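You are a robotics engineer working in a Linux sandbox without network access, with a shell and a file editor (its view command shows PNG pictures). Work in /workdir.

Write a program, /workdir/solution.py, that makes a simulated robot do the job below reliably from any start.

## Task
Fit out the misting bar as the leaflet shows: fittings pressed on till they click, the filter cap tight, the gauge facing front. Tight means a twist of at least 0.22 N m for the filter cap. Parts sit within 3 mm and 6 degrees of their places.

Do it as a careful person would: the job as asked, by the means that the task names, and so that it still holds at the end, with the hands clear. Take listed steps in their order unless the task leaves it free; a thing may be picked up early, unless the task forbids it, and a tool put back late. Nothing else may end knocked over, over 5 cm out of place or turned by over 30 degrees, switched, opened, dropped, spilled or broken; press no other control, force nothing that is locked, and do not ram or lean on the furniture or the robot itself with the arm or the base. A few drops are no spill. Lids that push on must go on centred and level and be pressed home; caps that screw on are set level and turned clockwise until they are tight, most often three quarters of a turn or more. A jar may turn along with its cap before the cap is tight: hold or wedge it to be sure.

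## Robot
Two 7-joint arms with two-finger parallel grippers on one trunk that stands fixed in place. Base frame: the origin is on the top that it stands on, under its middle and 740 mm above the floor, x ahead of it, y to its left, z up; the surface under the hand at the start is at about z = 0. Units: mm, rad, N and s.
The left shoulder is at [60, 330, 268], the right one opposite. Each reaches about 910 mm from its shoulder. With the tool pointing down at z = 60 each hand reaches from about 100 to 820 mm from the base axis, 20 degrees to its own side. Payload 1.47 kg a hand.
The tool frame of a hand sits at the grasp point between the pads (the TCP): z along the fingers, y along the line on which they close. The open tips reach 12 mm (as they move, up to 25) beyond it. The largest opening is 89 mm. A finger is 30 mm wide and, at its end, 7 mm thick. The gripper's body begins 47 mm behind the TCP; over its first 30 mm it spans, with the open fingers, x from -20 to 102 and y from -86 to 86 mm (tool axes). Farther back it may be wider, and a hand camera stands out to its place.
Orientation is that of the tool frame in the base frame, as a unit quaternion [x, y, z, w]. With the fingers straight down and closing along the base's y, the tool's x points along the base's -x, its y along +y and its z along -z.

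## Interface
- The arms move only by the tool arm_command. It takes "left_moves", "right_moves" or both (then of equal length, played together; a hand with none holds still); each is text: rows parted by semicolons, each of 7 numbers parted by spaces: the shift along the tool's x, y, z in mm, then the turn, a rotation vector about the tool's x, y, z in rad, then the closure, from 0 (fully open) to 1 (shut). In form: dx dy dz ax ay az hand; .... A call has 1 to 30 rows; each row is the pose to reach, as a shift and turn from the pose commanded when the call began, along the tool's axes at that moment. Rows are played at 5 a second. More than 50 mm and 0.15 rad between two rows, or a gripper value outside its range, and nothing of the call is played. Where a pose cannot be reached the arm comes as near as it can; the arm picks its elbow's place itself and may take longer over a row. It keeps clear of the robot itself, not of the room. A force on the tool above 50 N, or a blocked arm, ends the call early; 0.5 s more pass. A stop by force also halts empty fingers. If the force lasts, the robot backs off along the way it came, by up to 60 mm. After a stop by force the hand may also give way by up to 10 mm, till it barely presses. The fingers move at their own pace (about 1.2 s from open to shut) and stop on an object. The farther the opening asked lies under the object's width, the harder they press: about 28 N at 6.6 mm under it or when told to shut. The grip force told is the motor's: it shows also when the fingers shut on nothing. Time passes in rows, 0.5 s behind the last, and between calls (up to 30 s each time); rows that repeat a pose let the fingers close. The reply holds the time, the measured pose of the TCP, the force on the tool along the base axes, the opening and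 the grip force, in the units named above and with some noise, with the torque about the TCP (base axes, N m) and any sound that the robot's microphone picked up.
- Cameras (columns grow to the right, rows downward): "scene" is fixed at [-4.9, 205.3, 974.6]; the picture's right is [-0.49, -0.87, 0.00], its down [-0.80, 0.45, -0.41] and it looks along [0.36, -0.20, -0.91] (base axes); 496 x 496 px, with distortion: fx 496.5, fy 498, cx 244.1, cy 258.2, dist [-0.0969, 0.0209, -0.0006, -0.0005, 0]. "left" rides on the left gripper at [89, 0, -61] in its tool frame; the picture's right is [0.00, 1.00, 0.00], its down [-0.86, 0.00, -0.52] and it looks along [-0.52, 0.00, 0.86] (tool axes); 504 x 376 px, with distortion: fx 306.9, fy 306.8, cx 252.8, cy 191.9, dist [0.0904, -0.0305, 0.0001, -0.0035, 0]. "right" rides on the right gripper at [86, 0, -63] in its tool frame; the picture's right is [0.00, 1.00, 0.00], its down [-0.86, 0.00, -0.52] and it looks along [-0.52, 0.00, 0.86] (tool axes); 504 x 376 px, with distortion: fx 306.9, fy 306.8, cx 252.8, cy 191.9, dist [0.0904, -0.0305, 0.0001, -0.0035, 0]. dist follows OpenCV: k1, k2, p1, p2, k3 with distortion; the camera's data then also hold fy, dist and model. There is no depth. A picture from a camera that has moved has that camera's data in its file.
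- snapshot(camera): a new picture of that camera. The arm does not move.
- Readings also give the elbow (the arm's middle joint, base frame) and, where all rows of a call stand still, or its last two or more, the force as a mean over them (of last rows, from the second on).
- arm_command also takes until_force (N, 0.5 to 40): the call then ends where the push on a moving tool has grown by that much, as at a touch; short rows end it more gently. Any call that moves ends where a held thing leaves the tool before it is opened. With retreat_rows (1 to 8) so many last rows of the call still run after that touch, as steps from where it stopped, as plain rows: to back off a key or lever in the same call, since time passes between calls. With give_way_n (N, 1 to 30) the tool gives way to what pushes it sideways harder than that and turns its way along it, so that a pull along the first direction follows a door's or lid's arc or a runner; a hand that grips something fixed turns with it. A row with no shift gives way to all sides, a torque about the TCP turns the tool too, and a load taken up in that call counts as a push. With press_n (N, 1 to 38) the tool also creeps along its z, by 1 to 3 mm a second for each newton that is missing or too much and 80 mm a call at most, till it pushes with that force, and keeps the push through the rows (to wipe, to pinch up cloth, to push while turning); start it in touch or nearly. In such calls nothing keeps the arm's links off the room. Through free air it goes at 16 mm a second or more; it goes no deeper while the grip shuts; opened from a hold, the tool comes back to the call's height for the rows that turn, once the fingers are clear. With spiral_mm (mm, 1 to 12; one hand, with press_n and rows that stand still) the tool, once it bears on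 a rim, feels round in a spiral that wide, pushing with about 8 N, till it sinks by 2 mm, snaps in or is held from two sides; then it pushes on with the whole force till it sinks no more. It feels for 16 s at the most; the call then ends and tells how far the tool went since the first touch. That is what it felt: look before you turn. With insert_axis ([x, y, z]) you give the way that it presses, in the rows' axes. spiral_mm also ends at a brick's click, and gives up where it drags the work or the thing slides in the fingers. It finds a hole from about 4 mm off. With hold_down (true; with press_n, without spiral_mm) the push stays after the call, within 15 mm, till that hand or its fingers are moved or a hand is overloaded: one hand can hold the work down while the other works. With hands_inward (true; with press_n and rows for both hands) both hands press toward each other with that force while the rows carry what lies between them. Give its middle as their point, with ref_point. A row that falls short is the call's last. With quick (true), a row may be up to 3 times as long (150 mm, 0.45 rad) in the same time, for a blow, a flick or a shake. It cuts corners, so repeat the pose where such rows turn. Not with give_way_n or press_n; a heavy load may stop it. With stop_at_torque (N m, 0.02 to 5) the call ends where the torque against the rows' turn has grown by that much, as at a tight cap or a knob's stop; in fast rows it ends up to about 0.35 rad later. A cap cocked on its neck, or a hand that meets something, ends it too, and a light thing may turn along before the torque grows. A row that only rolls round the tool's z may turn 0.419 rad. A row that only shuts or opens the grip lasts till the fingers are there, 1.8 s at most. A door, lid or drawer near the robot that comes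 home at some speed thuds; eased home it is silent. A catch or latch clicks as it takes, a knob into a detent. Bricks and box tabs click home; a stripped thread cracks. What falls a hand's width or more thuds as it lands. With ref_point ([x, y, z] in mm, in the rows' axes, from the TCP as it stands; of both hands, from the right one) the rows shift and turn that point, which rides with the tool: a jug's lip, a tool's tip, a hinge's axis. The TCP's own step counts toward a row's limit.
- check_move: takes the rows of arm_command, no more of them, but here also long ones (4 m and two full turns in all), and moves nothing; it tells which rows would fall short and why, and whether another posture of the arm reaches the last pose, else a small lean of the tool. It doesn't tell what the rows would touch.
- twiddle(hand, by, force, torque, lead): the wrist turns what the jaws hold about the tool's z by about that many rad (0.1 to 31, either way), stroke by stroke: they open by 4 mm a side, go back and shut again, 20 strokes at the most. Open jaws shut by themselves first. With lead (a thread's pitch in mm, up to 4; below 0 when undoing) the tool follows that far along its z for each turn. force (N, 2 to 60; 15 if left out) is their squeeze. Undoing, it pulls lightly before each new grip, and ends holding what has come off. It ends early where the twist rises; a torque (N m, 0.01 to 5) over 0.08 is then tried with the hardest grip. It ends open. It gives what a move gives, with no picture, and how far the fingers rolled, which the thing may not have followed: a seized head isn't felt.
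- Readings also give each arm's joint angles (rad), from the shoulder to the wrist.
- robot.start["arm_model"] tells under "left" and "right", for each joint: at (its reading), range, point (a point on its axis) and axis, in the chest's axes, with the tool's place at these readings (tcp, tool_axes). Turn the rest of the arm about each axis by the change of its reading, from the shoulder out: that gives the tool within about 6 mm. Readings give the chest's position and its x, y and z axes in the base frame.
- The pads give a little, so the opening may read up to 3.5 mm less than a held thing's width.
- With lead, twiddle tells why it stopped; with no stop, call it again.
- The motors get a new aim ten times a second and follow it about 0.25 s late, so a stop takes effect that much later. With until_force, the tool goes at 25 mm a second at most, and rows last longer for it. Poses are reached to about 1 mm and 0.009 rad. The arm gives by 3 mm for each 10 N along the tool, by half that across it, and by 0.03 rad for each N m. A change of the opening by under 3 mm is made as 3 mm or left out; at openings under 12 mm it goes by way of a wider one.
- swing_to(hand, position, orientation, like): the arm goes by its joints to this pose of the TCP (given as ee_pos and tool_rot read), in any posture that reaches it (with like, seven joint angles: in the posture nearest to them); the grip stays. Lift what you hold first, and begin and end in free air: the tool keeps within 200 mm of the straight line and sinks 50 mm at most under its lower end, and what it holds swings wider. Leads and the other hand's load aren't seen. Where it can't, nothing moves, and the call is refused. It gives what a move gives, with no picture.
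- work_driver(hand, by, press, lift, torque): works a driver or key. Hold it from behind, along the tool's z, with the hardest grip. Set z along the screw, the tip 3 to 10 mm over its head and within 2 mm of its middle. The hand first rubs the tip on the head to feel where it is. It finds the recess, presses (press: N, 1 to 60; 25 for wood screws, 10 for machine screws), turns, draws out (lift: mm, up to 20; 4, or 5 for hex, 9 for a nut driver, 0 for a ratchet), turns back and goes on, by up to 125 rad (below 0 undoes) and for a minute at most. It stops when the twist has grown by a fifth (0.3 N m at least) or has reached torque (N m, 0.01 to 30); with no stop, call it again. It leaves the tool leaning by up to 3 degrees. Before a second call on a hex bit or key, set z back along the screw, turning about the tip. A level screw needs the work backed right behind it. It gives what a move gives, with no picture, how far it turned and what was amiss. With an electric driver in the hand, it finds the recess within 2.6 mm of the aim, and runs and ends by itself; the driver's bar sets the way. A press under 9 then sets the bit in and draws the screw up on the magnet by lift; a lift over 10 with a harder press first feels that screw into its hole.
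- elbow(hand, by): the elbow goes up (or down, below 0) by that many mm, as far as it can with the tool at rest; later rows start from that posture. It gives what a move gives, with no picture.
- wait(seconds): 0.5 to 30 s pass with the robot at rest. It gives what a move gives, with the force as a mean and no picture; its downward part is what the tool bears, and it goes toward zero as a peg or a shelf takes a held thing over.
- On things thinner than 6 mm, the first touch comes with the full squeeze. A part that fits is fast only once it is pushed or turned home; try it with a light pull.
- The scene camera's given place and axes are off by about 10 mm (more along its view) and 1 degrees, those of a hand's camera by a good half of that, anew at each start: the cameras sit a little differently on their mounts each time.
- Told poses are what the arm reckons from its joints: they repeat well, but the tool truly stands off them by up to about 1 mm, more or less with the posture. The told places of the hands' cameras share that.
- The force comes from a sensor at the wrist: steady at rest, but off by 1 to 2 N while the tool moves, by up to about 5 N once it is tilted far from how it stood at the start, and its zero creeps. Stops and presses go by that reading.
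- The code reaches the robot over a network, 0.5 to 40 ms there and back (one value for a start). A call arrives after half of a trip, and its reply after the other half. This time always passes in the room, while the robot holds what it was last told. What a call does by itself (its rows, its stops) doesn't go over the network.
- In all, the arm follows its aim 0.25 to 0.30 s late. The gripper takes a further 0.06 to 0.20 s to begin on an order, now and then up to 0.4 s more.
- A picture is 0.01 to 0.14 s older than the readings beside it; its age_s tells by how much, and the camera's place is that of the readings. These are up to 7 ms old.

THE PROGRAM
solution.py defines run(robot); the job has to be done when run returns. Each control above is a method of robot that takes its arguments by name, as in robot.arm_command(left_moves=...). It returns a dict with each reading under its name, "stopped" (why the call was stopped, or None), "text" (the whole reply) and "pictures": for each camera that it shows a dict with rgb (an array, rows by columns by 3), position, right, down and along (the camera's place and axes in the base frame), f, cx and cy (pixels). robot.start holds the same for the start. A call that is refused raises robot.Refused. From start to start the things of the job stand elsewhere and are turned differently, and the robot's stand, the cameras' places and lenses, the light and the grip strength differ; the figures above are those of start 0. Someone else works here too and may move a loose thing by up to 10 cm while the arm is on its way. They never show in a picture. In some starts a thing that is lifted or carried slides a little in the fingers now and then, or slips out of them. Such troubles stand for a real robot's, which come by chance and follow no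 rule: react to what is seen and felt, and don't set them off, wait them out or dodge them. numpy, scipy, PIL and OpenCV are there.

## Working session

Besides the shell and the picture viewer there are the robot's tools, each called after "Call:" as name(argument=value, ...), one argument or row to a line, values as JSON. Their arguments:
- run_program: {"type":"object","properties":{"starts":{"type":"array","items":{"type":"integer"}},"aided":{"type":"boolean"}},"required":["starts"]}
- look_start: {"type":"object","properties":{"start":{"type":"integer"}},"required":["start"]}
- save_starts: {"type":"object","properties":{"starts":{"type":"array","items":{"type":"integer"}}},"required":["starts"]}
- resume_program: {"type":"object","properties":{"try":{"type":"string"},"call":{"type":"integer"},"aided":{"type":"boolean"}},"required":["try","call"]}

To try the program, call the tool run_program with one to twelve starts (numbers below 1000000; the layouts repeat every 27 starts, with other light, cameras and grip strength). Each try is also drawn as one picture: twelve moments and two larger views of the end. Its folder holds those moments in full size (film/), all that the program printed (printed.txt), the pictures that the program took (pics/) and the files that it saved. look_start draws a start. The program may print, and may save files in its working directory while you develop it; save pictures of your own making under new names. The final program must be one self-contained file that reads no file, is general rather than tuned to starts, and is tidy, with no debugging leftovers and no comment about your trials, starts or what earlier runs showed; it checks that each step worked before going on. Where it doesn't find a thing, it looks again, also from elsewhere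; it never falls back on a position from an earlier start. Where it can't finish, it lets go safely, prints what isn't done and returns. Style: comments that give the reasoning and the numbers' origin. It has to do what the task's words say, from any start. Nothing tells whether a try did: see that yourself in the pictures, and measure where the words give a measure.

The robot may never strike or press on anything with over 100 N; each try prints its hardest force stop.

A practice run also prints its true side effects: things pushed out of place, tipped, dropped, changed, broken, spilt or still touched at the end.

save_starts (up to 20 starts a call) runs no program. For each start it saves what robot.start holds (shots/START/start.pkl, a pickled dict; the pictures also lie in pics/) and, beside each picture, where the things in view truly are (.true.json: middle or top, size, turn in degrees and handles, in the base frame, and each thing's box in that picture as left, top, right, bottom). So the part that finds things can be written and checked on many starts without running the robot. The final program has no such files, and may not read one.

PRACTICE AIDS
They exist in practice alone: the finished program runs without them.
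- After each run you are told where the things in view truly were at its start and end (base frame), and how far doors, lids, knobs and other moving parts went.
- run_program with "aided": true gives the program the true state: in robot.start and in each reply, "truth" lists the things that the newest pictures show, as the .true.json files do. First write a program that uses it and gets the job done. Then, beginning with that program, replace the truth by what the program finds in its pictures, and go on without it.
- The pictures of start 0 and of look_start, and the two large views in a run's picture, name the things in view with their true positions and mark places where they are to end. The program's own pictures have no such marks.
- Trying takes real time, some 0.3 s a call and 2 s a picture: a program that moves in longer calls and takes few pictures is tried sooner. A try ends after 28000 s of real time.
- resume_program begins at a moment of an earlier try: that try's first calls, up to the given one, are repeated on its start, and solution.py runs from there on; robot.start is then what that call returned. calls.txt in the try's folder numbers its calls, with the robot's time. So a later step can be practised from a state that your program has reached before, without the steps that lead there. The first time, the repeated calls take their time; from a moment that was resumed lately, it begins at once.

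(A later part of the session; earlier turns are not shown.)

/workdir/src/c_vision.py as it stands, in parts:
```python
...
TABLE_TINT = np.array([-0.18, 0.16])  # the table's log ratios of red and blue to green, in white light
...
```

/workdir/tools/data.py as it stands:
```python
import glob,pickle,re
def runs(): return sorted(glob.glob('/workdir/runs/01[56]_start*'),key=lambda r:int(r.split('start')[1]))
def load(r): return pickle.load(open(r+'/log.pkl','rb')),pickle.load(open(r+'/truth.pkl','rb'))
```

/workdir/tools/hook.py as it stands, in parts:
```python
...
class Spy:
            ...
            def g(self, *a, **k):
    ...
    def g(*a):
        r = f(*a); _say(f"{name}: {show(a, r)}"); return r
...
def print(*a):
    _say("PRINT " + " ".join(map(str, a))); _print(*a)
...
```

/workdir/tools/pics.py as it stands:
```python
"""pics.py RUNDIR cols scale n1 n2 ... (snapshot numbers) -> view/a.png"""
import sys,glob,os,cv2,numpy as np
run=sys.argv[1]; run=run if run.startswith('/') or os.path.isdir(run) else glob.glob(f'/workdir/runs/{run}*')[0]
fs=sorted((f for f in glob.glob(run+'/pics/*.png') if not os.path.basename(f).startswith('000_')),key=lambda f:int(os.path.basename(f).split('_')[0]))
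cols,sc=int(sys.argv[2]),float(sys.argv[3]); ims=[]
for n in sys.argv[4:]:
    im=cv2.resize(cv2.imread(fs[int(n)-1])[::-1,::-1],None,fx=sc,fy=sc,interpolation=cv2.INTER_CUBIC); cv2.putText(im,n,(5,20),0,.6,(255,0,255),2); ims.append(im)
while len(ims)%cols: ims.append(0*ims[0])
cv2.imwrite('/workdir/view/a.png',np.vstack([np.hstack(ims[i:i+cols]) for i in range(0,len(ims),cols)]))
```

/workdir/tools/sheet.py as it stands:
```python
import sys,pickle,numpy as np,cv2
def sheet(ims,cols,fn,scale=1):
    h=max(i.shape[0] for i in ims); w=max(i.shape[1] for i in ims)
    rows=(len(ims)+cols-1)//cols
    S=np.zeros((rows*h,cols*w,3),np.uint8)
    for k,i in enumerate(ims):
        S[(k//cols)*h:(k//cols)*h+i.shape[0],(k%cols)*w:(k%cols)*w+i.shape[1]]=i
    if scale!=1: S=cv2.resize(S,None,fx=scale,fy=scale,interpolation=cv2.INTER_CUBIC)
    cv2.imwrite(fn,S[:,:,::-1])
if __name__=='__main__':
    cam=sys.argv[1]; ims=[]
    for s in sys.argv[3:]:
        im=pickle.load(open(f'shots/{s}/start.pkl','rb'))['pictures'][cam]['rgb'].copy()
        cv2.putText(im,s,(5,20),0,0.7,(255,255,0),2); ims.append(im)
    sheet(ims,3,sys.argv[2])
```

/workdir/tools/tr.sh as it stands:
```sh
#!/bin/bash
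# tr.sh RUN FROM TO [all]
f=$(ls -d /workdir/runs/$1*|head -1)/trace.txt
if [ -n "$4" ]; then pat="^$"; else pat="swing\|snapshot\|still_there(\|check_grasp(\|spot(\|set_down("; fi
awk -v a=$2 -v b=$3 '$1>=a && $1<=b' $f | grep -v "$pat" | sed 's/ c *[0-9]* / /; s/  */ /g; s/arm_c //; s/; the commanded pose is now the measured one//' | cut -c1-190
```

Call:
run_program(
  starts=[46,53,38,41,48,23,25,44],
  aided=true,
)

```text
start 46: the program ran to its end; ended at 1624 s after 800 calls; force stops 0; side effects: none; picture: runs/034_start46/film.png
truly, at the start (base frame, mm): misting bar stand middle [279.0, 243.0, 37.0], turned -91.0 degrees; filter screen middle [197.0, 17.0, 34.0], turned 47.0 degrees; red riser pipe middle [351.0, 595.0, 19.0], turned -14.0 degrees; red mist nozzle middle [262.0, 599.0, 18.0], turned 107.0 degrees; yellow riser pipe middle [384.0, 551.0, 61.0], turned -97.0 degrees; yellow mist nozzle middle [150.0, 600.0, 9.0], turned 3.0 degrees; green riser pipe middle [392.0, 611.0, 74.0], turned -97.0 degrees; green mist nozzle middle [428.0, 569.0, 16.0], turned -14.0 degrees; filter cap middle [289.0, -73.0, 22.0], turned -59.0 degrees; pressure gauge middle [447.0, -91.0, 13.0], turned -40.0 degrees; end stopper middle [420.0, 117.0, 11.0], turned 108.0 degrees; tap grip middle [402.0, 402.0, 8.0], turned -98.0 degrees; hose coupling middle [331.0, 528.0, 21.0], turned -179.0 degrees; ware board middle [305.0, 562.0, 13.0], turned -97.0 degrees; leaflet middle [563.0, 220.0, 133.0], turned -87.0 degrees; ware board middle [308.0, -55.0, 13.0], turned -90.0 degrees
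truly, at the end (base frame, mm): misting bar stand middle [279.0, 243.0, 37.0], turned -91.0 degrees; red riser pipe middle [313.0, 152.0, 75.0], turned -77.0 degrees; red mist nozzle middle [313.0, 152.0, 119.0], turned -102.0 degrees; yellow riser pipe middle [315.0, 222.0, 88.0], turned -105.0 degrees; yellow mist nozzle middle [315.0, 222.0, 144.0], turned 66.0 degrees; green riser pipe middle [316.0, 292.0, 100.0], turned 161.0 degrees; green mist nozzle middle [316.0, 292.0, 169.0], turned -83.0 degrees; filter cap middle [243.0, 219.0, 76.0], turned -155.0 degrees; pressure gauge middle [241.0, 144.0, 73.0], turned -91.0 degrees; end stopper middle [317.0, 362.0, 56.0], turned 75.0 degrees; tap grip middle [244.0, 299.0, 55.0], turned -91.0 degrees; hose coupling middle [245.0, 364.0, 71.0], turned -8.0 degrees
The misting bar is fitted out.

start 53: the program ran to its end; ended at 1585 s after 791 calls; force stops 0; side effects: none; picture: runs/034_start53/film.png
truly, at the start (base frame, mm): misting bar stand middle [232.0, -20.0, 37.0], turned 35.0 degrees; red riser pipe middle [260.0, 253.0, 19.0], turned 171.0 degrees; red mist nozzle middle [412.0, 152.0, 9.0], turned -49.0 degrees; yellow riser pipe middle [381.0, 294.0, 61.0], turned -89.0 degrees; yellow mist nozzle middle [337.0, 334.0, 18.0], turned 158.0 degrees; green riser pipe middle [380.0, 354.0, 74.0], turned -89.0 degrees; green mist nozzle middle [262.0, 324.0, 18.0], turned -127.0 degrees; filter cap middle [307.0, -326.0, 22.0], turned -87.0 degrees; pressure gauge middle [387.0, -321.0, 47.0], turned -87.0 degrees; end stopper middle [294.0, -240.0, 20.0], turned -13.0 degrees; tap grip middle [175.0, 310.0, 15.0], turned 57.0 degrees; hose coupling middle [215.0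, 222.0, 21.0], turned 120.0 degrees; leaflet middle [571.0, -9.0, 133.0], turned -88.0 degrees; ware board middle [301.0, 293.0, 13.0], turned -89.0 degrees; ware board middle [304.0, -281.0, 13.0], turned -87.0 degrees
truly, at the end (base frame, mm): misting bar stand middle [231.0, -20.0, 37.0], turned 35.0 degrees; red riser pipe middle [284.0, 61.0, 75.0], turned -10.0 degrees; red mist nozzle middle [284.0, 61.0, 119.0], turned 42.0 degrees; yellow riser pipe middle [227.0, 21.0, 88.0], turned -147.0 degrees; yellow mist nozzle middle [227.0, 21.0, 144.0], turned 58.0 degrees; green riser pipe middle [170.0, -19.0, 100.0], turned 177.0 degrees; green mist nozzle middle [170.0, -19.0, 169.0], turned 28.0 degrees; filter cap middle [273.0, -35.0, 76.0], turned 103.0 degrees; pressure gauge middle [334.0, 8.0, 73.0], turned 35.0 degrees; end stopper middle [113.0, -60.0, 56.0], turned -24.0 degrees; tap grip middle [207.0, -81.0, 55.0], turned 94.0 degrees; hose coupling middle [154.0, -119.0, 71.0], turned -34.0 degrees
gauge: the gauge can't be got hold of
The misting bar is fitted out.

start 38: the program ran to its end; ended at 1679 s after 851 calls; force stops 1, the hardest at 52 N; side effects: none; picture: runs/034_start38/film.png
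truly, at the start (base frame, mm): misting bar stand middle [221.0, 127.0, 37.0], turned -5.0 degrees; filter screen middle [228.0, -172.0, 34.0], turned -49.0 degrees; red riser pipe middle [179.0, 294.0, 10.0], turned 52.0 degrees; red mist nozzle middle [349.0, 427.0, 18.0], turned -79.0 degrees; yellow riser pipe middle [390.0, 440.0, 61.0], turned -90.0 degrees; yellow mist nozzle middle [361.0, 303.0, 9.0], turned -154.0 degrees; green riser pipe middle [390.0, 500.0, 74.0], turned -90.0 degrees; green mist nozzle middle [239.0, 444.0, 18.0], turned -145.0 degrees; filter cap middle [298.0, -143.0, 22.0], turned -85.0 degrees; pressure gauge middle [378.0, -136.0, 47.0], turned -85.0 degrees; end stopper middle [227.0, -80.0, 20.0], turned 52.0 degrees; hose coupling middle [451.0, 435.0, 13.0], turned 34.0 degrees; leaflet middle [537.0, 111.0, 133.0], turned -90.0 degrees; ware board middle [310.0, 440.0, 13.0], turned -90.0 degrees; ware board middle [294.0, -98.0, 13.0], turned -85.0 degrees
truly, at the end (base frame, mm): misting bar stand middle [221.0, 128.0, 37.0], turned -5.0 degrees; red riser pipe middle [313.0, 156.0, 75.0], turned 19.0 degrees; red mist nozzle middle [313.0, 156.0, 119.0], turned -104.0 degrees; yellow riser pipe middle [244.0, 162.0, 88.0], turned -151.0 degrees; yellow mist nozzle middle [244.0, 162.0, 146.0], turned 2.0 degrees; green riser pipe middle [174.0, 168.0, 100.0], turned -133.0 degrees; green mist nozzle middle [174.0, 168.0, 169.0], turned -133.0 degrees; filter cap middle [242.0, 90.0, 76.0], turned 135.0 degrees; pressure gauge middle [317.0, 83.0, 73.0], turned -4.0 degrees; end stopper middle [104.0, 174.0, 56.0], turned -82.0 degrees; tap grip middle [163.0, 97.0, 55.0], turned 56.0 degrees; hose coupling middle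 [98.0, 102.0, 71.0], turned 29.0 degrees
coupling: the coupling did not click
The misting bar is fitted out.

start 41: the program ran to its end; ended at 2073 s after 988 calls; force stops 1, the hardest at 50 N; side effects: none; picture: runs/034_start41/film.png
truly, at the start (base frame, mm): misting bar stand middle [224.0, 24.0, 37.0], turned 15.0 degrees; filter screen middle [457.0, -348.0, 11.0], turned -93.0 degrees; red riser pipe middle [483.0, 265.0, 10.0], turned 152.0 degrees; red mist nozzle middle [469.0, 307.0, 9.0], turned 139.0 degrees; yellow riser pipe middle [390.0, 290.0, 61.0], turned -90.0 degrees; yellow mist nozzle middle [365.0, 163.0, 9.0], turned 4.0 degrees; green riser pipe middle [390.0, 350.0, 74.0], turned -90.0 degrees; green mist nozzle middle [348.0, 282.0, 18.0], turned 130.0 degrees; filter cap middle [305.0, -328.0, 22.0], turned -88.0 degrees; pressure gauge middle [385.0, -325.0, 47.0], turned -88.0 degrees; end stopper middle [253.0, -253.0, 20.0], turned 140.0 degrees; tap grip middle [207.0, 224.0, 17.0], turned 45.0 degrees; hose coupling middle [171.0, 311.0, 13.0], turned 166.0 degrees; leaflet middle [574.0, -21.0, 133.0], turned -92.0 degrees; ware board middle [310.0, 290.0, 13.0], turned -90.0 degrees
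truly, at the end (base frame, mm): misting bar stand middle [224.0, 24.0, 37.0], turned 15.0 degrees; red riser pipe middle [302.0, 83.0, 75.0], turned -26.0 degrees; red mist nozzle middle [302.0, 83.0, 120.0], turned 86.0 degrees; yellow riser pipe middle [234.0, 64.0, 88.0], turned 43.0 degrees; yellow mist nozzle middle [234.0, 64.0, 145.0], turned -9.0 degrees; green riser pipe middle [167.0, 46.0, 100.0], turned 56.0 degrees; green mist nozzle middle [167.0, 46.0, 169.0], turned 59.0 degrees; filter cap middle [258.0, -4.0, 76.0], turned 128.0 degrees; pressure gauge middle [330.0, 16.0, 73.0], turned 15.0 degrees; end stopper middle [99.0, 27.0, 56.0], turned 57.0 degrees; tap grip middle [181.0, -25.0, 55.0], turned 16.0 degrees; hose coupling middle [118.0, -42.0, 71.0], turned 127.0 degrees
green riser: the right arm finds no way to its rest
coupling: the right hand did not get there: stopped in row 5 (right hand): the held thing left the tool; the commanded pose is now the measured one
coupling: the coupling slipped out
gauge: the gauge can't be got hold of
gauge: the gauge can't be got hold of
gauge: the gauge can't be got hold of
gauge: the gauge can't be got hold of
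gauge: the gauge can't be got hold of
gauge: the gauge can't be got hold of
The misting bar is fitted out.

start 48: the program ran to its end; ended at 1577 s after 815 calls; force stops 0; side effects: none; picture: runs/034_start48/film.png
truly, at the start (base frame, mm): misting bar stand middle [252.0, -115.0, 37.0], turned -88.0 degrees; filter screen middle [209.0, -384.0, 34.0], turned 126.0 degrees; red riser pipe middle [477.0, 248.0, 10.0], turned -131.0 degrees; red mist nozzle middle [338.0, 262.0, 18.0], turned 22.0 degrees; yellow riser pipe middle [390.0, 190.0, 61.0], turned -90.0 degrees; yellow mist nozzle middle [273.0, 248.0, 18.0], turned 138.0 degrees; green riser pipe middle [390.0, 250.0, 74.0], turned -90.0 degrees; green mist nozzle middle [413.0, 39.0, 9.0], turned 161.0 degrees; filter cap middle [343.0, -444.0, 22.0], turned -38.0 degrees; pressure gauge middle [440.0, -449.0, 17.0], turned 151.0 degrees; end stopper middle [352.0, -321.0, 20.0], turned 163.0 degrees; tap grip middle [400.0, 84.0, 15.0], turned -63.0 degrees; leaflet middle [558.0, -106.0, 133.0], turned -88.0 degrees; ware board middle [310.0, 190.0, 13.0], turned -90.0 degrees; ware board middle [310.0, -390.0, 13.0], turned -90.0 degrees
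truly, at the end (base frame, mm): misting bar stand middle [252.0, -115.0, 37.0], turned -88.0 degrees; red riser pipe middle [291.0, -204.0, 75.0], turned -101.0 degrees; red mist nozzle middle [291.0, -204.0, 120.0], turned -21.0 degrees; yellow riser pipe middle [288.0, -134.0, 88.0], turned 1.0 degrees; yellow mist nozzle middle [288.0, -134.0, 144.0], turned 14.0 degrees; green riser pipe middle [286.0, -64.0, 100.0], turned 10.0 degrees; green mist nozzle middle [286.0, -64.0, 170.0], turned -36.0 degrees; filter cap middle [217.0, -141.0, 76.0], turned 65.0 degrees; pressure gauge middle [219.0, -216.0, 73.0], turned -88.0 degrees; end stopper middle [283.0, 6.0, 56.0], turned 3.0 degrees; tap grip middle [214.0, -61.0, 55.0], turned 33.0 degrees; hose coupling middle [211.0, 4.0, 71.0], turned 125.0 degrees
gauge: the gauge slipped out
The misting bar is fitted out.

start 23: the program ran to its end; ended at 1711 s after 817 calls; force stops 0; side effects: none; picture: runs/034_start23/film.png
truly, at the start (base frame, mm): misting bar stand middle [230.0, -5.0, 37.0], turned 7.0 degrees; filter screen middle [206.0, -230.0, 34.0], turned 38.0 degrees; red riser pipe middle [206.0, 347.0, 19.0], turned 9.0 degrees; red mist nozzle middle [414.0, 171.0, 9.0], turned -22.0 degrees; yellow riser pipe middle [383.0, 289.0, 61.0], turned -86.0 degrees; yellow mist nozzle middle [192.0, 286.0, 18.0], turned 68.0 degrees; green riser pipe middle [379.0, 348.0, 74.0], turned -86.0 degrees; green mist nozzle middle [344.0, 217.0, 18.0], turned -168.0 degrees; filter cap middle [296.0, -313.0, 22.0], turned 155.0 degrees; pressure gauge middle [412.0, -341.0, 14.0], turned -157.0 degrees; end stopper middle [252.0, -230.0, 20.0], turned 82.0 degrees; tap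 grip middle [259.0, 271.0, 17.0], turned -13.0 degrees; hose coupling middle [251.0, 349.0, 21.0], turned -110.0 degrees; leaflet middle [553.0, 22.0, 133.0], turned -92.0 degrees; ware board middle [303.0, 283.0, 13.0], turned -86.0 degrees; ware board middle [285.0, -286.0, 13.0], turned -99.0 degrees
truly, at the end (base frame, mm): misting bar stand middle [230.0, -6.0, 37.0], turned 7.0 degrees; red riser pipe middle [315.0, 40.0, 75.0], turned 27.0 degrees; red mist nozzle middle [315.0, 41.0, 120.0], turned 46.0 degrees; yellow riser pipe middle [246.0, 32.0, 88.0], turned -164.0 degrees; yellow mist nozzle middle [246.0, 32.0, 144.0], turned 46.0 degrees; green riser pipe middle [176.0, 24.0, 100.0], turned -176.0 degrees; green mist nozzle middle [176.0, 24.0, 169.0], turned 1.0 degrees; filter cap middle [259.0, -39.0, 76.0], turned 9.0 degrees; pressure gauge middle [334.0, -30.0, 73.0], turned 7.0 degrees; end stopper middle [107.0, 16.0, 56.0], turned 25.0 degrees; tap grip middle [180.0, -48.0, 55.0], turned 126.0 degrees; hose coupling middle [115.0, -55.0, 71.0], turned -85.0 degrees
The misting bar is fitted out.

start 25: the program ran to its end; ended at 1464 s after 762 calls; force stops 0; side effects: none; picture: runs/034_start25/film.png
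truly, at the start (base frame, mm): misting bar stand middle [256.0, -15.0, 37.0], turned 36.0 degrees; filter screen middle [229.0, -380.0, 34.0], turned 76.0 degrees; red riser pipe middle [321.0, 316.0, 19.0], turned 151.0 degrees; red mist nozzle middle [363.0, 162.0, 9.0], turned -33.0 degrees; yellow riser pipe middle [390.0, 290.0, 61.0], turned -90.0 degrees; yellow mist nozzle middle [434.0, 300.0, 14.0], turned -32.0 degrees; green riser pipe middle [390.0, 350.0, 74.0], turned -90.0 degrees; green mist nozzle middle [416.0, 195.0, 18.0], turned 23.0 degrees; filter cap middle [321.0, -355.0, 22.0], turned 175.0 degrees; pressure gauge middle [436.0, -353.0, 19.0], turned -99.0 degrees; end stopper middle [317.0, -272.0, 20.0], turned 73.0 degrees; tap grip middle [353.0, 212.0, 17.0], turned 101.0 degrees; hose coupling middle [271.0, 331.0, 21.0], turned -62.0 degrees; leaflet middle [563.0, 10.0, 133.0], turned -87.0 degrees; ware board middle [310.0, 290.0, 13.0], turned -90.0 degrees; ware board middle [299.0, -304.0, 13.0], turned -83.0 degrees
truly, at the end (base frame, mm): misting bar stand middle [256.0, -15.0, 37.0], turned 36.0 degrees; red riser pipe middle [308.0, 66.0, 75.0], turned 34.0 degrees; red mist nozzle middle [308.0, 66.0, 119.0], turned 38.0 degrees; yellow riser pipe middle [251.0, 25.0, 88.0], turned -137.0 degrees; yellow mist nozzle middle [251.0, 26.0, 145.0], turned -97.0 degrees; green riser pipe middle [194.0, -15.0, 100.0], turned -3.0 degrees; green mist nozzle middle [194.0, -15.0, 170.0], turned 55.0 degrees; filter cap middle [297.0, -30.0, 76.0], turned -10.0 degrees; pressure gauge middle [358.0, 13.0, 73.0], turned 36.0 degrees; end stopper middle [137.0, -56.0, 56.0], turned -74.0 degrees; hose coupling middle [179.0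, -115.0, 71.0], turned -28.0 degrees
yellow nozzle: the yellow nozzle slipped out
The misting bar is fitted out.

start 44: the program ran to its end; ended at 133 s after 88 calls; force stops 0; side effects: none; picture: runs/034_start44/film.png
truly, at the start (base frame, mm): misting bar stand middle [261.0, -20.0, 37.0], turned 27.0 degrees; red riser pipe middle [213.0, 198.0, 16.0], turned -162.0 degrees; red mist nozzle middle [279.0, 252.0, 18.0], turned 31.0 degrees; yellow riser pipe middle [388.0, 291.0, 61.0], turned -91.0 degrees; yellow mist nozzle middle [197.0, 263.0, 18.0], turned 78.0 degrees; green riser pipe middle [389.0, 351.0, 74.0], turned -91.0 degrees; green mist nozzle middle [444.0, 340.0, 13.0], turned -41.0 degrees; filter cap middle [292.0, -345.0, 22.0], turned -73.0 degrees; pressure gauge middle [368.0, -321.0, 47.0], turned -73.0 degrees; end stopper middle [198.0, -288.0, 20.0], turned 38.0 degrees; tap grip middle [414.0, 140.0, 8.0], turned 80.0 degrees; leaflet middle [558.0, 32.0, 133.0], turned -88.0 degrees; ware board middle [308.0, 292.0, 13.0], turned -91.0 degrees
truly, at the end (base frame, mm): misting bar stand middle [261.0, -20.0, 37.0], turned 27.0 degrees; filter screen middle [209.0, -377.0, 34.0], turned 2.0 degrees; red riser pipe middle [213.0, 198.0, 16.0], turned -162.0 degrees; red mist nozzle middle [279.0, 252.0, 18.0], turned 31.0 degrees; yellow riser pipe middle [388.0, 291.0, 61.0], turned -91.0 degrees; yellow mist nozzle middle [197.0, 263.0, 18.0], turned 78.0 degrees; green riser pipe middle [389.0, 351.0, 74.0], turned -91.0 degrees; green mist nozzle middle [444.0, 340.0, 13.0], turned -41.0 degrees; filter cap middle [292.0, -345.0, 22.0], turned -73.0 degrees; pressure gauge middle [368.0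, -321.0, 47.0], turned -73.0 degrees; end stopper middle [198.0, -288.0, 20.0], turned 38.0 degrees; tap grip middle [414.0, 140.0, 8.0], turned 80.0 degrees; hose coupling middle [234.0, 352.0, 21.0], turned -118.0 degrees; tea towel middle [283.0, -554.0, 18.0], its own corners [[276.0, -540.0, 1.0], [230.0, -646.0, 5.0], [239.0, -639.0, 14.0], [392.0, -478.0, 1.0]], 30% lying open; ware board middle [278.0, -302.0, 13.0], turned -73.0 degrees
Stopped: the board is nowhere to be seen
Not done: green riser, yellow riser, red riser, green nozzle, yellow nozzle, red nozzle, stopper, screen, cap, coupling, tap, gauge
```

```bash
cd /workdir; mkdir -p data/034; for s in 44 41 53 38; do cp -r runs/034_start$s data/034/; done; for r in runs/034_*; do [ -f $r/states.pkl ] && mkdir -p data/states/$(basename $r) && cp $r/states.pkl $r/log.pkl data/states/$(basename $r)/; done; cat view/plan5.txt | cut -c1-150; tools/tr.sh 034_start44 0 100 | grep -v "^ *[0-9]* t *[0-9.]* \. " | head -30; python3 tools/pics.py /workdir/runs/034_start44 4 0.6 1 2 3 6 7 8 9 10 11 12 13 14
```

```text
_start0 l2|l1|l3|r5|yn:RELAY c2 t91 r4|r5|sto:RELAY c3 t100 r6|l2|l2|r6|r2|r1
start13 l2|l1|rr:RELAY c3 t93 r4|l5|r6|l4|sto:RELAY c2 t100 l7 V0|l4|l2|cou:RELAY c5 t90 l3|tap:RELAY c4 t0 l2|r4
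_start1 l2|l1|l4|gn:RELAY c2 t91 l4|l4|l4|sto:RELAY c2 t100 r7|l2|l2|l4|r5|r5
_start2 l2|l1|r4|r4|r5|l5|sto:RELAY c3 t100 l5|l2|l2|r6|r2|r1
start24 l2|l1|l6|l4|l4|r4|sto:RELAY c3 t100 r5|l2|l2|r3|r2|r1
_start5 l2|l1|r6|r5|l5|l5|sto:RELAY c3 t100 l5|l5|l2|l3|r3|r5
_start7 l2|l1|l4|r4|r4|l5|sto:RELAY c2 t100 r7|l2|l2|l4|l3|r4
start11 l2|l1|rr:RELAY c4 t93 r4|l5|r5|rn:RELAY c2 t91 l5|sto:RELAY c1 t100 l6 V1|l2|l2|l3|l6|l1
start15 l2|l1|l5|r5|l5|l5|l6|l2|l2|r3|r2|r2
start18 l2|l1|r4|l5|r6|r7|r6|l2|l2|l5|r4|r1
start21 l2|l1|l4|r5|r4|r4|sto:RELAY c3 t100 l5|r3|r2|l5|l3|gau:RELAY c3 t90 r4
start26 l2|l1|l4|r4|r5|r4|l7|l2|l2|l4|tap:RELAY c9 t90 l6|l1
_start9 l2|l1|l4|r4|r4|r4|sto:RELAY c3 t100 r8|r2|r2|l3|l4|gau:RELAY c2 t90 r3
start12 l2|l1|l4|l5|r6|rn:RELAY c5 t91 r4|sto:RELAY c3 t100 r5|l5|l2|r3|r4|gau:RELAY c2 t90 r3
_start3 l2|l1|l5|l6|yn:RELAY c3 t91 l4|r7|l5|r2|l2|cou:RELAY c5 t90 l3|r3|r4
start16 l2|l1|rr:RELAY c3 t93 l4|r4|r4|r6|sto:RELAY c3 t100 r5|r4|r2|l3|l2|gau:RELAY c3 t90 r3
start20 l2|l1|rr:RELAY c4 t93 l4|gn:FAIL [('coupling', array([426., 249.,  21.])), ('green nozzle', array([442., 304.,   9.]))]|r5|r1|sto:RELAY c3 t10
_start4 l2|l1|l4|r4|yn:RELAY c4 t91 r4|r4|sto:RELAY c3 t100 r7|l2|l2|l4|r4|gau:RELAY c3 t90 r3
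_start6 l2|l1|l4|gn:RELAY c4 t91 l4|r6|rn:RELAY c3 t91 l4|sto:RELAY c2 t100 r7 V0|r4|l2|l5|tap:RELAY c5 t0 l2|r1
start10 l2|l1|r4|l4|yn:RELAY c2 t91 l4|l5|sto:RELAY c2 t100 l6|l2|l2|cou:RELAY c2 t90 l3|r2|r5
start14 l2|l1|l4|r5|r4|l5|sto:RELAY c6 t0 r2|r4|l2|cou:RELAY c3 t90 r3|r4|r1
start17 l2|l1|r5|l4|r4|r4|sto:RELAY c3 t100 r7|l3|l2|cou:RELAY c4 t90 l3|l2|l1
start19 l2|l1|rr:RELAY c4 t93 l4|gn:RELAY c2 t91 l4|l4|l4|sto:RELAY c1 t100 l5|r2|r2|l4|tap:RELAY c2 t0 r3 V0|l4
start22 l2|l2|rr:RELAY c4 t93 l4|gn:RELAY c5 t91 r4|yn:RELAY c5 t91 l5|l4|l6|scr:r3 V0|l3|l2|l4|gau:r3 V1
_start8 l2|l1|rr:RELAY c4 t93 r5|gn:RELAY c2 t91 l4|l5|r3|sto:RELAY c2 t100 l6|l2|l2|l3|r3|r1
 0 t 0.0 survey()
 19 t 30.0 spot -> True at[559 32 133]
 19 t 30.0 spot -> False
 19 t 30.0 find(board)
 25 t 38.1 spot -> False
 31 t 46.2 spot -> False
 37 t 54.2 spot -> False
 45 t 68.0 spot -> True at[275 -301 13]
 51 t 75.9 spot -> True at[277 -302 13]
 51 t 75.9 find -> None at[277 -302 13]
 51 t 75.9 spot -> False
 51 t 75.9 find(board)
 57 t 87.6 spot -> True at[308 293 13]
 68 t 106.8 spot -> False
 74 t 114.8 spot -> False
 80 t 121.4 spot -> False
 88 t 133.3 spot -> False
 88 t 133.3 find XX Lost: the board is nowhere to be seen
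 88 t 133.3 survey XX Lost: the board is nowhere to be seen
 88 t 133.3 PRINT Stopped: the board is nowhere to be seen
 88 t 133.3 PRINT Not done: green riser, yellow riser, red riser, green nozzle, yellow nozzle, red nozzle, stopper, screen, cap, coupling, tap, gauge
```

View /workdir/view/a.png

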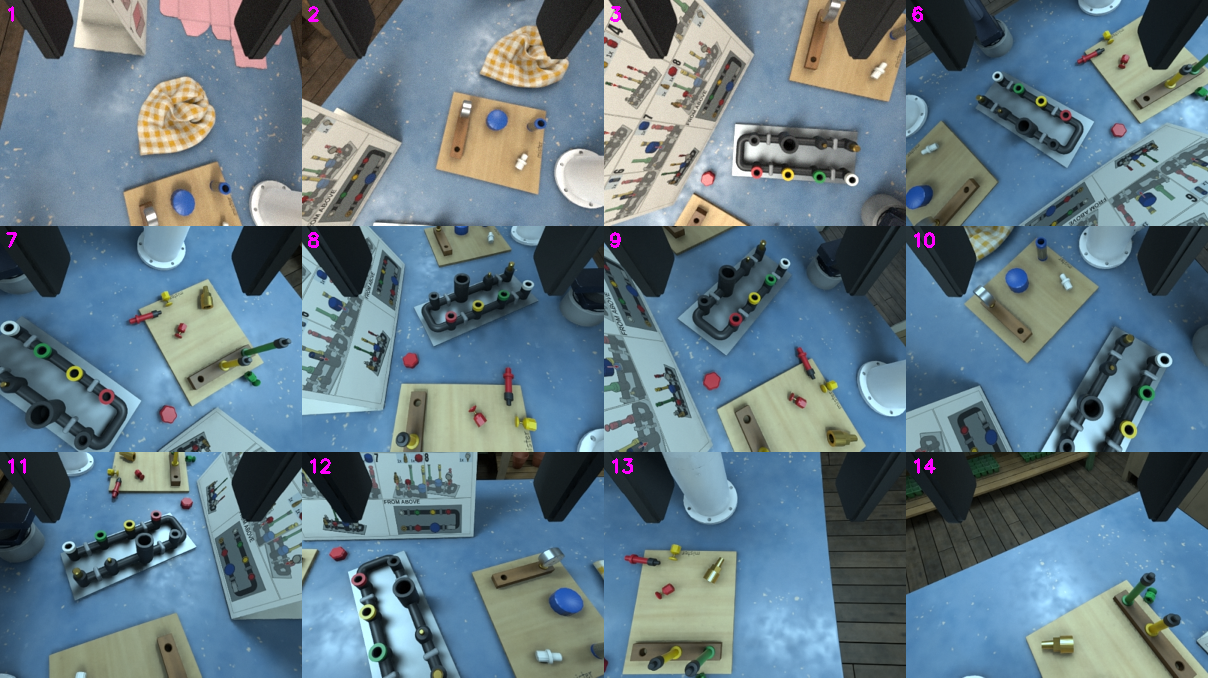

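```bash
cd /workdir; cat > tools/casts.py <<'E'
exec(open('/workdir/tools/dev.py').read())
def uv(rgb):
    level = np.log(cv2.GaussianBlur(rgb.astype(np.float32), (0, 0), 0.6) + 8)
    return level[..., 0] - level[..., 1], level[..., 2] - level[..., 1], level.max(-1)
def old(u,v):
    b=(v - u > 0.22) & (v - u < 0.55)
    return np.array([np.median(u[b]), np.median(v[b])])-TABLE_TINT if b.mean()>.15 else np.full(2,np.nan)
def new(u,v):
    seed=np.percentile(v-u,85); b=np.abs(v-u-seed+0.03)<0.12
    return np.array([np.median(u[b]), np.median(v[b])])-TABLE_TINT, b.mean()
if __name__=='__main__':
  fs=sorted(glob.glob('/workdir/runs/034_start44/pics/*left.png'))[:9]
  for f in fs:
    u,v,l=uv(cv2.imread(f)[...,::-1]); print(f[-14:],np.percentile(v-u,[10,30,50,70,85,95]).round(2),old(u,v).round(2),new(u,v)[0].round(2))
  res=[]
  for f in sorted(glob.glob('/workdir/shots/*/pics/*left.png')+glob.glob('/workdir/shots/*/pics/*right.png')):
    u,v,l=uv(cv2.imread(f)[...,::-1]); n,sh=new(u,v); res.append((*n,sh,np.exp(np.median(l)),*(old(u,v)-n)))
  res=np.array(res); print(len(res)); print(np.nanpercentile(res,[0,5,50,95,100],axis=0).round(2))
E
python3 tools/casts.py
```

```text
s/000_left.png [-0.13  0.07  0.35  0.57  0.66  0.72] [-0.06 -0.07] [-0.21  0.08]
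s/019_left.png [-0.03  0.24  0.54  0.65  0.7   0.73] [-0.04 -0.08] [-0.24  0.09]
s/021_left.png [-0.1   0.29  0.48  0.62  0.69  0.72] [-0.06 -0.06] [-0.23  0.09]
s/024_left.png [-0.12  0.24  0.36  0.63  0.69  0.72] [-0.05 -0.08] [-0.23  0.1 ]
s/026_left.png [-0.08  0.35  0.5   0.63  0.68  0.72] [-0.07 -0.05] [-0.22  0.09]
s/029_left.png [-0.11  0.24  0.35  0.64  0.69  0.72] [-0.05 -0.08] [-0.24  0.1 ]
s/031_left.png [-0.11  0.24  0.35  0.63  0.69  0.73] [-0.05 -0.08] [-0.24  0.1 ]
s/033_left.png [-0.11  0.33  0.56  0.65  0.69  0.72] [-0.06 -0.06] [-0.23  0.09]
s/036_left.png [-0.11  0.28  0.4   0.63  0.68  0.72] [-0.06 -0.06] [-0.23  0.09]
80
[[ -0.06  -0.24   0.13 103.4   -0.03  -0.01]
 [ -0.03  -0.07   0.23 129.97  -0.03  -0.  ]
 [  0.01  -0.01   0.33 161.83  -0.     0.  ]
 [  0.08   0.05   0.43 194.04   0.     0.02]
 [  0.2    0.08   0.93 196.24   0.01   0.03]]
```

Call:
save_starts(
  starts=[200,201,202,203,204,205,206,207,208,209,210,211,212,213,214,215,216,217,218,219],
)

```text
shots/200: start.pkl, pics/000_scene.true.json, pics/000_right.true.json, pics/000_left.true.json
shots/201: start.pkl, pics/000_scene.true.json, pics/000_right.true.json, pics/000_left.true.json
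shots/202: start.pkl, pics/000_scene.true.json, pics/000_right.true.json, pics/000_left.true.json
shots/203: start.pkl, pics/000_scene.true.json, pics/000_right.true.json, pics/000_left.true.json
shots/204: start.pkl, pics/000_scene.true.json, pics/000_right.true.json, pics/000_left.true.json
shots/205: start.pkl, pics/000_scene.true.json, pics/000_right.true.json, pics/000_left.true.json
shots/206: start.pkl, pics/000_scene.true.json, pics/000_right.true.json, pics/000_left.true.json
shots/207: start.pkl, pics/000_scene.true.json, pics/000_right.true.json, pics/000_left.true.json
shots/208: start.pkl, pics/000_scene.true.json, pics/000_right.true.json, pics/000_left.true.json
shots/209: start.pkl, pics/000_scene.true.json, pics/000_right.true.json, pics/000_left.true.json
shots/210: start.pkl, pics/000_scene.true.json, pics/000_right.true.json, pics/000_left.true.json
shots/211: start.pkl, pics/000_scene.true.json, pics/000_right.true.json, pics/000_left.true.json
shots/212: start.pkl, pics/000_scene.true.json, pics/000_right.true.json, pics/000_left.true.json
shots/213: start.pkl, pics/000_scene.true.json, pics/000_right.true.json, pics/000_left.true.json
shots/214: start.pkl, pics/000_scene.true.json, pics/000_right.true.json, pics/000_left.true.json
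shots/215: start.pkl, pics/000_scene.true.json, pics/000_right.true.json, pics/000_left.true.json
shots/216: start.pkl, pics/000_scene.true.json, pics/000_right.true.json, pics/000_left.true.json
shots/217: start.pkl, pics/000_scene.true.json, pics/000_right.true.json, pics/000_left.true.json
shots/218: start.pkl, pics/000_scene.true.json, pics/000_right.true.json, pics/000_left.true.json
shots/219: start.pkl, pics/000_scene.true.json, pics/000_right.true.json, pics/000_left.true.json
```

Call:
save_starts(
  starts=[220,221,222,223,224,225,226,227,228,229,230,231,232,233,234,235,236,237,238,239],
)

```text
shots/220: start.pkl, pics/000_scene.true.json, pics/000_right.true.json, pics/000_left.true.json
shots/221: start.pkl, pics/000_scene.true.json, pics/000_right.true.json, pics/000_left.true.json
shots/222: start.pkl, pics/000_scene.true.json, pics/000_right.true.json, pics/000_left.true.json
shots/223: start.pkl, pics/000_scene.true.json, pics/000_right.true.json, pics/000_left.true.json
shots/224: start.pkl, pics/000_scene.true.json, pics/000_right.true.json, pics/000_left.true.json
shots/225: start.pkl, pics/000_scene.true.json, pics/000_right.true.json, pics/000_left.true.json
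shots/226: start.pkl, pics/000_scene.true.json, pics/000_right.true.json, pics/000_left.true.json
shots/227: start.pkl, pics/000_scene.true.json, pics/000_right.true.json, pics/000_left.true.json
shots/228: start.pkl, pics/000_scene.true.json, pics/000_right.true.json, pics/000_left.true.json
shots/229: start.pkl, pics/000_scene.true.json, pics/000_right.true.json, pics/000_left.true.json
shots/230: start.pkl, pics/000_scene.true.json, pics/000_right.true.json, pics/000_left.true.json
shots/231: start.pkl, pics/000_scene.true.json, pics/000_right.true.json, pics/000_left.true.json
shots/232: start.pkl, pics/000_scene.true.json, pics/000_right.true.json, pics/000_left.true.json
shots/233: start.pkl, pics/000_scene.true.json, pics/000_right.true.json, pics/000_left.true.json
shots/234: start.pkl, pics/000_scene.true.json, pics/000_right.true.json, pics/000_left.true.json
shots/235: start.pkl, pics/000_scene.true.json, pics/000_right.true.json, pics/000_left.true.json
shots/236: start.pkl, pics/000_scene.true.json, pics/000_right.true.json, pics/000_left.true.json
shots/237: start.pkl, pics/000_scene.true.json, pics/000_right.true.json, pics/000_left.true.json
shots/238: start.pkl, pics/000_scene.true.json, pics/000_right.true.json, pics/000_left.true.json
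shots/239: start.pkl, pics/000_scene.true.json, pics/000_right.true.json, pics/000_left.true.json
```

Call:
save_starts(
  starts=[240,241,242,243,244,245,246,247,248,249,250,251,252,253,254,255,256,257,258,259],
)

```text
shots/240: start.pkl, pics/000_scene.true.json, pics/000_right.true.json, pics/000_left.true.json
shots/241: start.pkl, pics/000_scene.true.json, pics/000_right.true.json, pics/000_left.true.json
shots/242: start.pkl, pics/000_scene.true.json, pics/000_right.true.json, pics/000_left.true.json
shots/243: start.pkl, pics/000_scene.true.json, pics/000_right.true.json, pics/000_left.true.json
shots/244: start.pkl, pics/000_scene.true.json, pics/000_right.true.json, pics/000_left.true.json
shots/245: start.pkl, pics/000_scene.true.json, pics/000_right.true.json, pics/000_left.true.json
shots/246: start.pkl, pics/000_scene.true.json, pics/000_right.true.json, pics/000_left.true.json
shots/247: start.pkl, pics/000_scene.true.json, pics/000_right.true.json, pics/000_left.true.json
shots/248: start.pkl, pics/000_scene.true.json, pics/000_right.true.json, pics/000_left.true.json
shots/249: start.pkl, pics/000_scene.true.json, pics/000_right.true.json, pics/000_left.true.json
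shots/250: start.pkl, pics/000_scene.true.json, pics/000_right.true.json, pics/000_left.true.json
shots/251: start.pkl, pics/000_scene.true.json, pics/000_right.true.json, pics/000_left.true.json
shots/252: start.pkl, pics/000_scene.true.json, pics/000_right.true.json, pics/000_left.true.json
shots/253: start.pkl, pics/000_scene.true.json, pics/000_right.true.json, pics/000_left.true.json
shots/254: start.pkl, pics/000_scene.true.json, pics/000_right.true.json, pics/000_left.true.json
shots/255: start.pkl, pics/000_scene.true.json, pics/000_right.true.json, pics/000_left.true.json
shots/256: start.pkl, pics/000_scene.true.json, pics/000_right.true.json, pics/000_left.true.json
shots/257: start.pkl, pics/000_scene.true.json, pics/000_right.true.json, pics/000_left.true.json
shots/258: start.pkl, pics/000_scene.true.json, pics/000_right.true.json, pics/000_left.true.json
shots/259: start.pkl, pics/000_scene.true.json, pics/000_right.true.json, pics/000_left.true.json
```

Call:
save_starts(
  starts=[260,261,262,263,264,265,266,267,268,269,270,271,272,273,274,275,276,277,278,279],
)

```text
shots/260: start.pkl, pics/000_scene.true.json, pics/000_right.true.json, pics/000_left.true.json
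shots/261: start.pkl, pics/000_scene.true.json, pics/000_right.true.json, pics/000_left.true.json
shots/262: start.pkl, pics/000_scene.true.json, pics/000_right.true.json, pics/000_left.true.json
shots/263: start.pkl, pics/000_scene.true.json, pics/000_right.true.json, pics/000_left.true.json
shots/264: start.pkl, pics/000_scene.true.json, pics/000_right.true.json, pics/000_left.true.json
shots/265: start.pkl, pics/000_scene.true.json, pics/000_right.true.json, pics/000_left.true.json
shots/266: start.pkl, pics/000_scene.true.json, pics/000_right.true.json, pics/000_left.true.json
shots/267: start.pkl, pics/000_scene.true.json, pics/000_right.true.json, pics/000_left.true.json
shots/268: start.pkl, pics/000_scene.true.json, pics/000_right.true.json, pics/000_left.true.json
shots/269: start.pkl, pics/000_scene.true.json, pics/000_right.true.json, pics/000_left.true.json
shots/270: start.pkl, pics/000_scene.true.json, pics/000_right.true.json, pics/000_left.true.json
shots/271: start.pkl, pics/000_scene.true.json, pics/000_right.true.json, pics/000_left.true.json
shots/272: start.pkl, pics/000_scene.true.json, pics/000_right.true.json, pics/000_left.true.json
shots/273: start.pkl, pics/000_scene.true.json, pics/000_right.true.json, pics/000_left.true.json
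shots/274: start.pkl, pics/000_scene.true.json, pics/000_right.true.json, pics/000_left.true.json
shots/275: start.pkl, pics/000_scene.true.json, pics/000_right.true.json, pics/000_left.true.json
shots/276: start.pkl, pics/000_scene.true.json, pics/000_right.true.json, pics/000_left.true.json
shots/277: start.pkl, pics/000_scene.true.json, pics/000_right.true.json, pics/000_left.true.json
shots/278: start.pkl, pics/000_scene.true.json, pics/000_right.true.json, pics/000_left.true.json
shots/279: start.pkl, pics/000_scene.true.json, pics/000_right.true.json, pics/000_left.true.json
```

Call:
save_starts(
  starts=[280,281,282,283,284,285,286,287,288,289,290,291,292,293,294,295,296,297,298,299],
)

```text
shots/280: start.pkl, pics/000_scene.true.json, pics/000_right.true.json, pics/000_left.true.json
shots/281: start.pkl, pics/000_scene.true.json, pics/000_right.true.json, pics/000_left.true.json
shots/282: start.pkl, pics/000_scene.true.json, pics/000_right.true.json, pics/000_left.true.json
shots/283: start.pkl, pics/000_scene.true.json, pics/000_right.true.json, pics/000_left.true.json
shots/284: start.pkl, pics/000_scene.true.json, pics/000_right.true.json, pics/000_left.true.json
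shots/285: start.pkl, pics/000_scene.true.json, pics/000_right.true.json, pics/000_left.true.json
shots/286: start.pkl, pics/000_scene.true.json, pics/000_right.true.json, pics/000_left.true.json
shots/287: start.pkl, pics/000_scene.true.json, pics/000_right.true.json, pics/000_left.true.json
shots/288: start.pkl, pics/000_scene.true.json, pics/000_right.true.json, pics/000_left.true.json
shots/289: start.pkl, pics/000_scene.true.json, pics/000_right.true.json, pics/000_left.true.json
shots/290: start.pkl, pics/000_scene.true.json, pics/000_right.true.json, pics/000_left.true.json
shots/291: start.pkl, pics/000_scene.true.json, pics/000_right.true.json, pics/000_left.true.json
shots/292: start.pkl, pics/000_scene.true.json, pics/000_right.true.json, pics/000_left.true.json
shots/293: start.pkl, pics/000_scene.true.json, pics/000_right.true.json, pics/000_left.true.json
shots/294: start.pkl, pics/000_scene.true.json, pics/000_right.true.json, pics/000_left.true.json
shots/295: start.pkl, pics/000_scene.true.json, pics/000_right.true.json, pics/000_left.true.json
shots/296: start.pkl, pics/000_scene.true.json, pics/000_right.true.json, pics/000_left.true.json
shots/297: start.pkl, pics/000_scene.true.json, pics/000_right.true.json, pics/000_left.true.json
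shots/298: start.pkl, pics/000_scene.true.json, pics/000_right.true.json, pics/000_left.true.json
shots/299: start.pkl, pics/000_scene.true.json, pics/000_right.true.json, pics/000_left.true.json
```

```bash
cd /workdir; cat > tools/casts2.py <<'E'
exec(open('/workdir/tools/casts.py').read().split("if __name__")[0])
res=[];F=[]
for f in sorted(glob.glob('/workdir/shots/*/pics/*left.png')+glob.glob('/workdir/shots/*/pics/*right.png')):
    im=cv2.imread(f)[...,::-1]; u,v,l=uv(im); n,sh=new(u,v); g=im.astype(float).mean(-1)
    noise=np.median(np.abs(g-cv2.medianBlur(g.astype(np.float32),3))); sharp=np.percentile(np.abs(cv2.Laplacian(cv2.GaussianBlur(g,(0,0),.7),-1)),99)
    tab=np.abs(v-u-np.percentile(v-u,85)+.03)<.12
    res.append((*n,sh,np.exp(np.median(l[tab])),(im.max(-1)>250).mean(),np.abs(g-cv2.blur(g,(3,3)))[tab].mean(),sharp)); F.append(f)
res=np.array(res); print(len(res)); print(np.percentile(res,[0,2,10,50,90,98,100],axis=0).round(2))
d=res[:,1]-res[:,0]; s=res[:,0]+res[:,1]
pick=[*np.argsort(d)[:5],*np.argsort(-d)[:5],*np.argsort(s)[:3],*np.argsort(-s)[:2],*np.argsort(res[:,3])[:3],*np.argsort(-res[:,4])[:3],*np.argsort(-res[:,5])[:2],*np.argsort(res[:,6])[:2]]
ims=[]
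for k in pick:
    im=cv2.resize(cv2.imread(F[k]),None,fx=.5,fy=.5,interpolation=cv2.INTER_AREA); cv2.putText(im,F[k].split('/')[3]+F[k][-9:-4].replace('_','')[0]+f" {res[k,0]:.2f} {res[k,1]:.2f}",(3,15),0,.5,(255,0,255),2); ims.append(im)
cv2.imwrite('/workdir/view/a.png',np.vstack([np.hstack(ims[i:i+5]) for i in range(0,25,5)]))
E
python3 tools/casts2.py
```

```text
280
[[ -0.08  -0.24   0.11 128.1    0.     0.42  12.01]
 [ -0.06  -0.13   0.18 139.41   0.     0.6   16.84]
 [ -0.04  -0.05   0.24 149.85   0.     0.71  21.82]
 [  0.01  -0.01   0.33 172.14   0.     1.06  33.72]
 [  0.05   0.03   0.41 201.38   0.01   1.58  52.46]
 [  0.14   0.07   0.48 225.92   0.17   2.44  59.98]
 [  0.2    0.09   0.93 260.32   0.43   5.72  69.48]]
```

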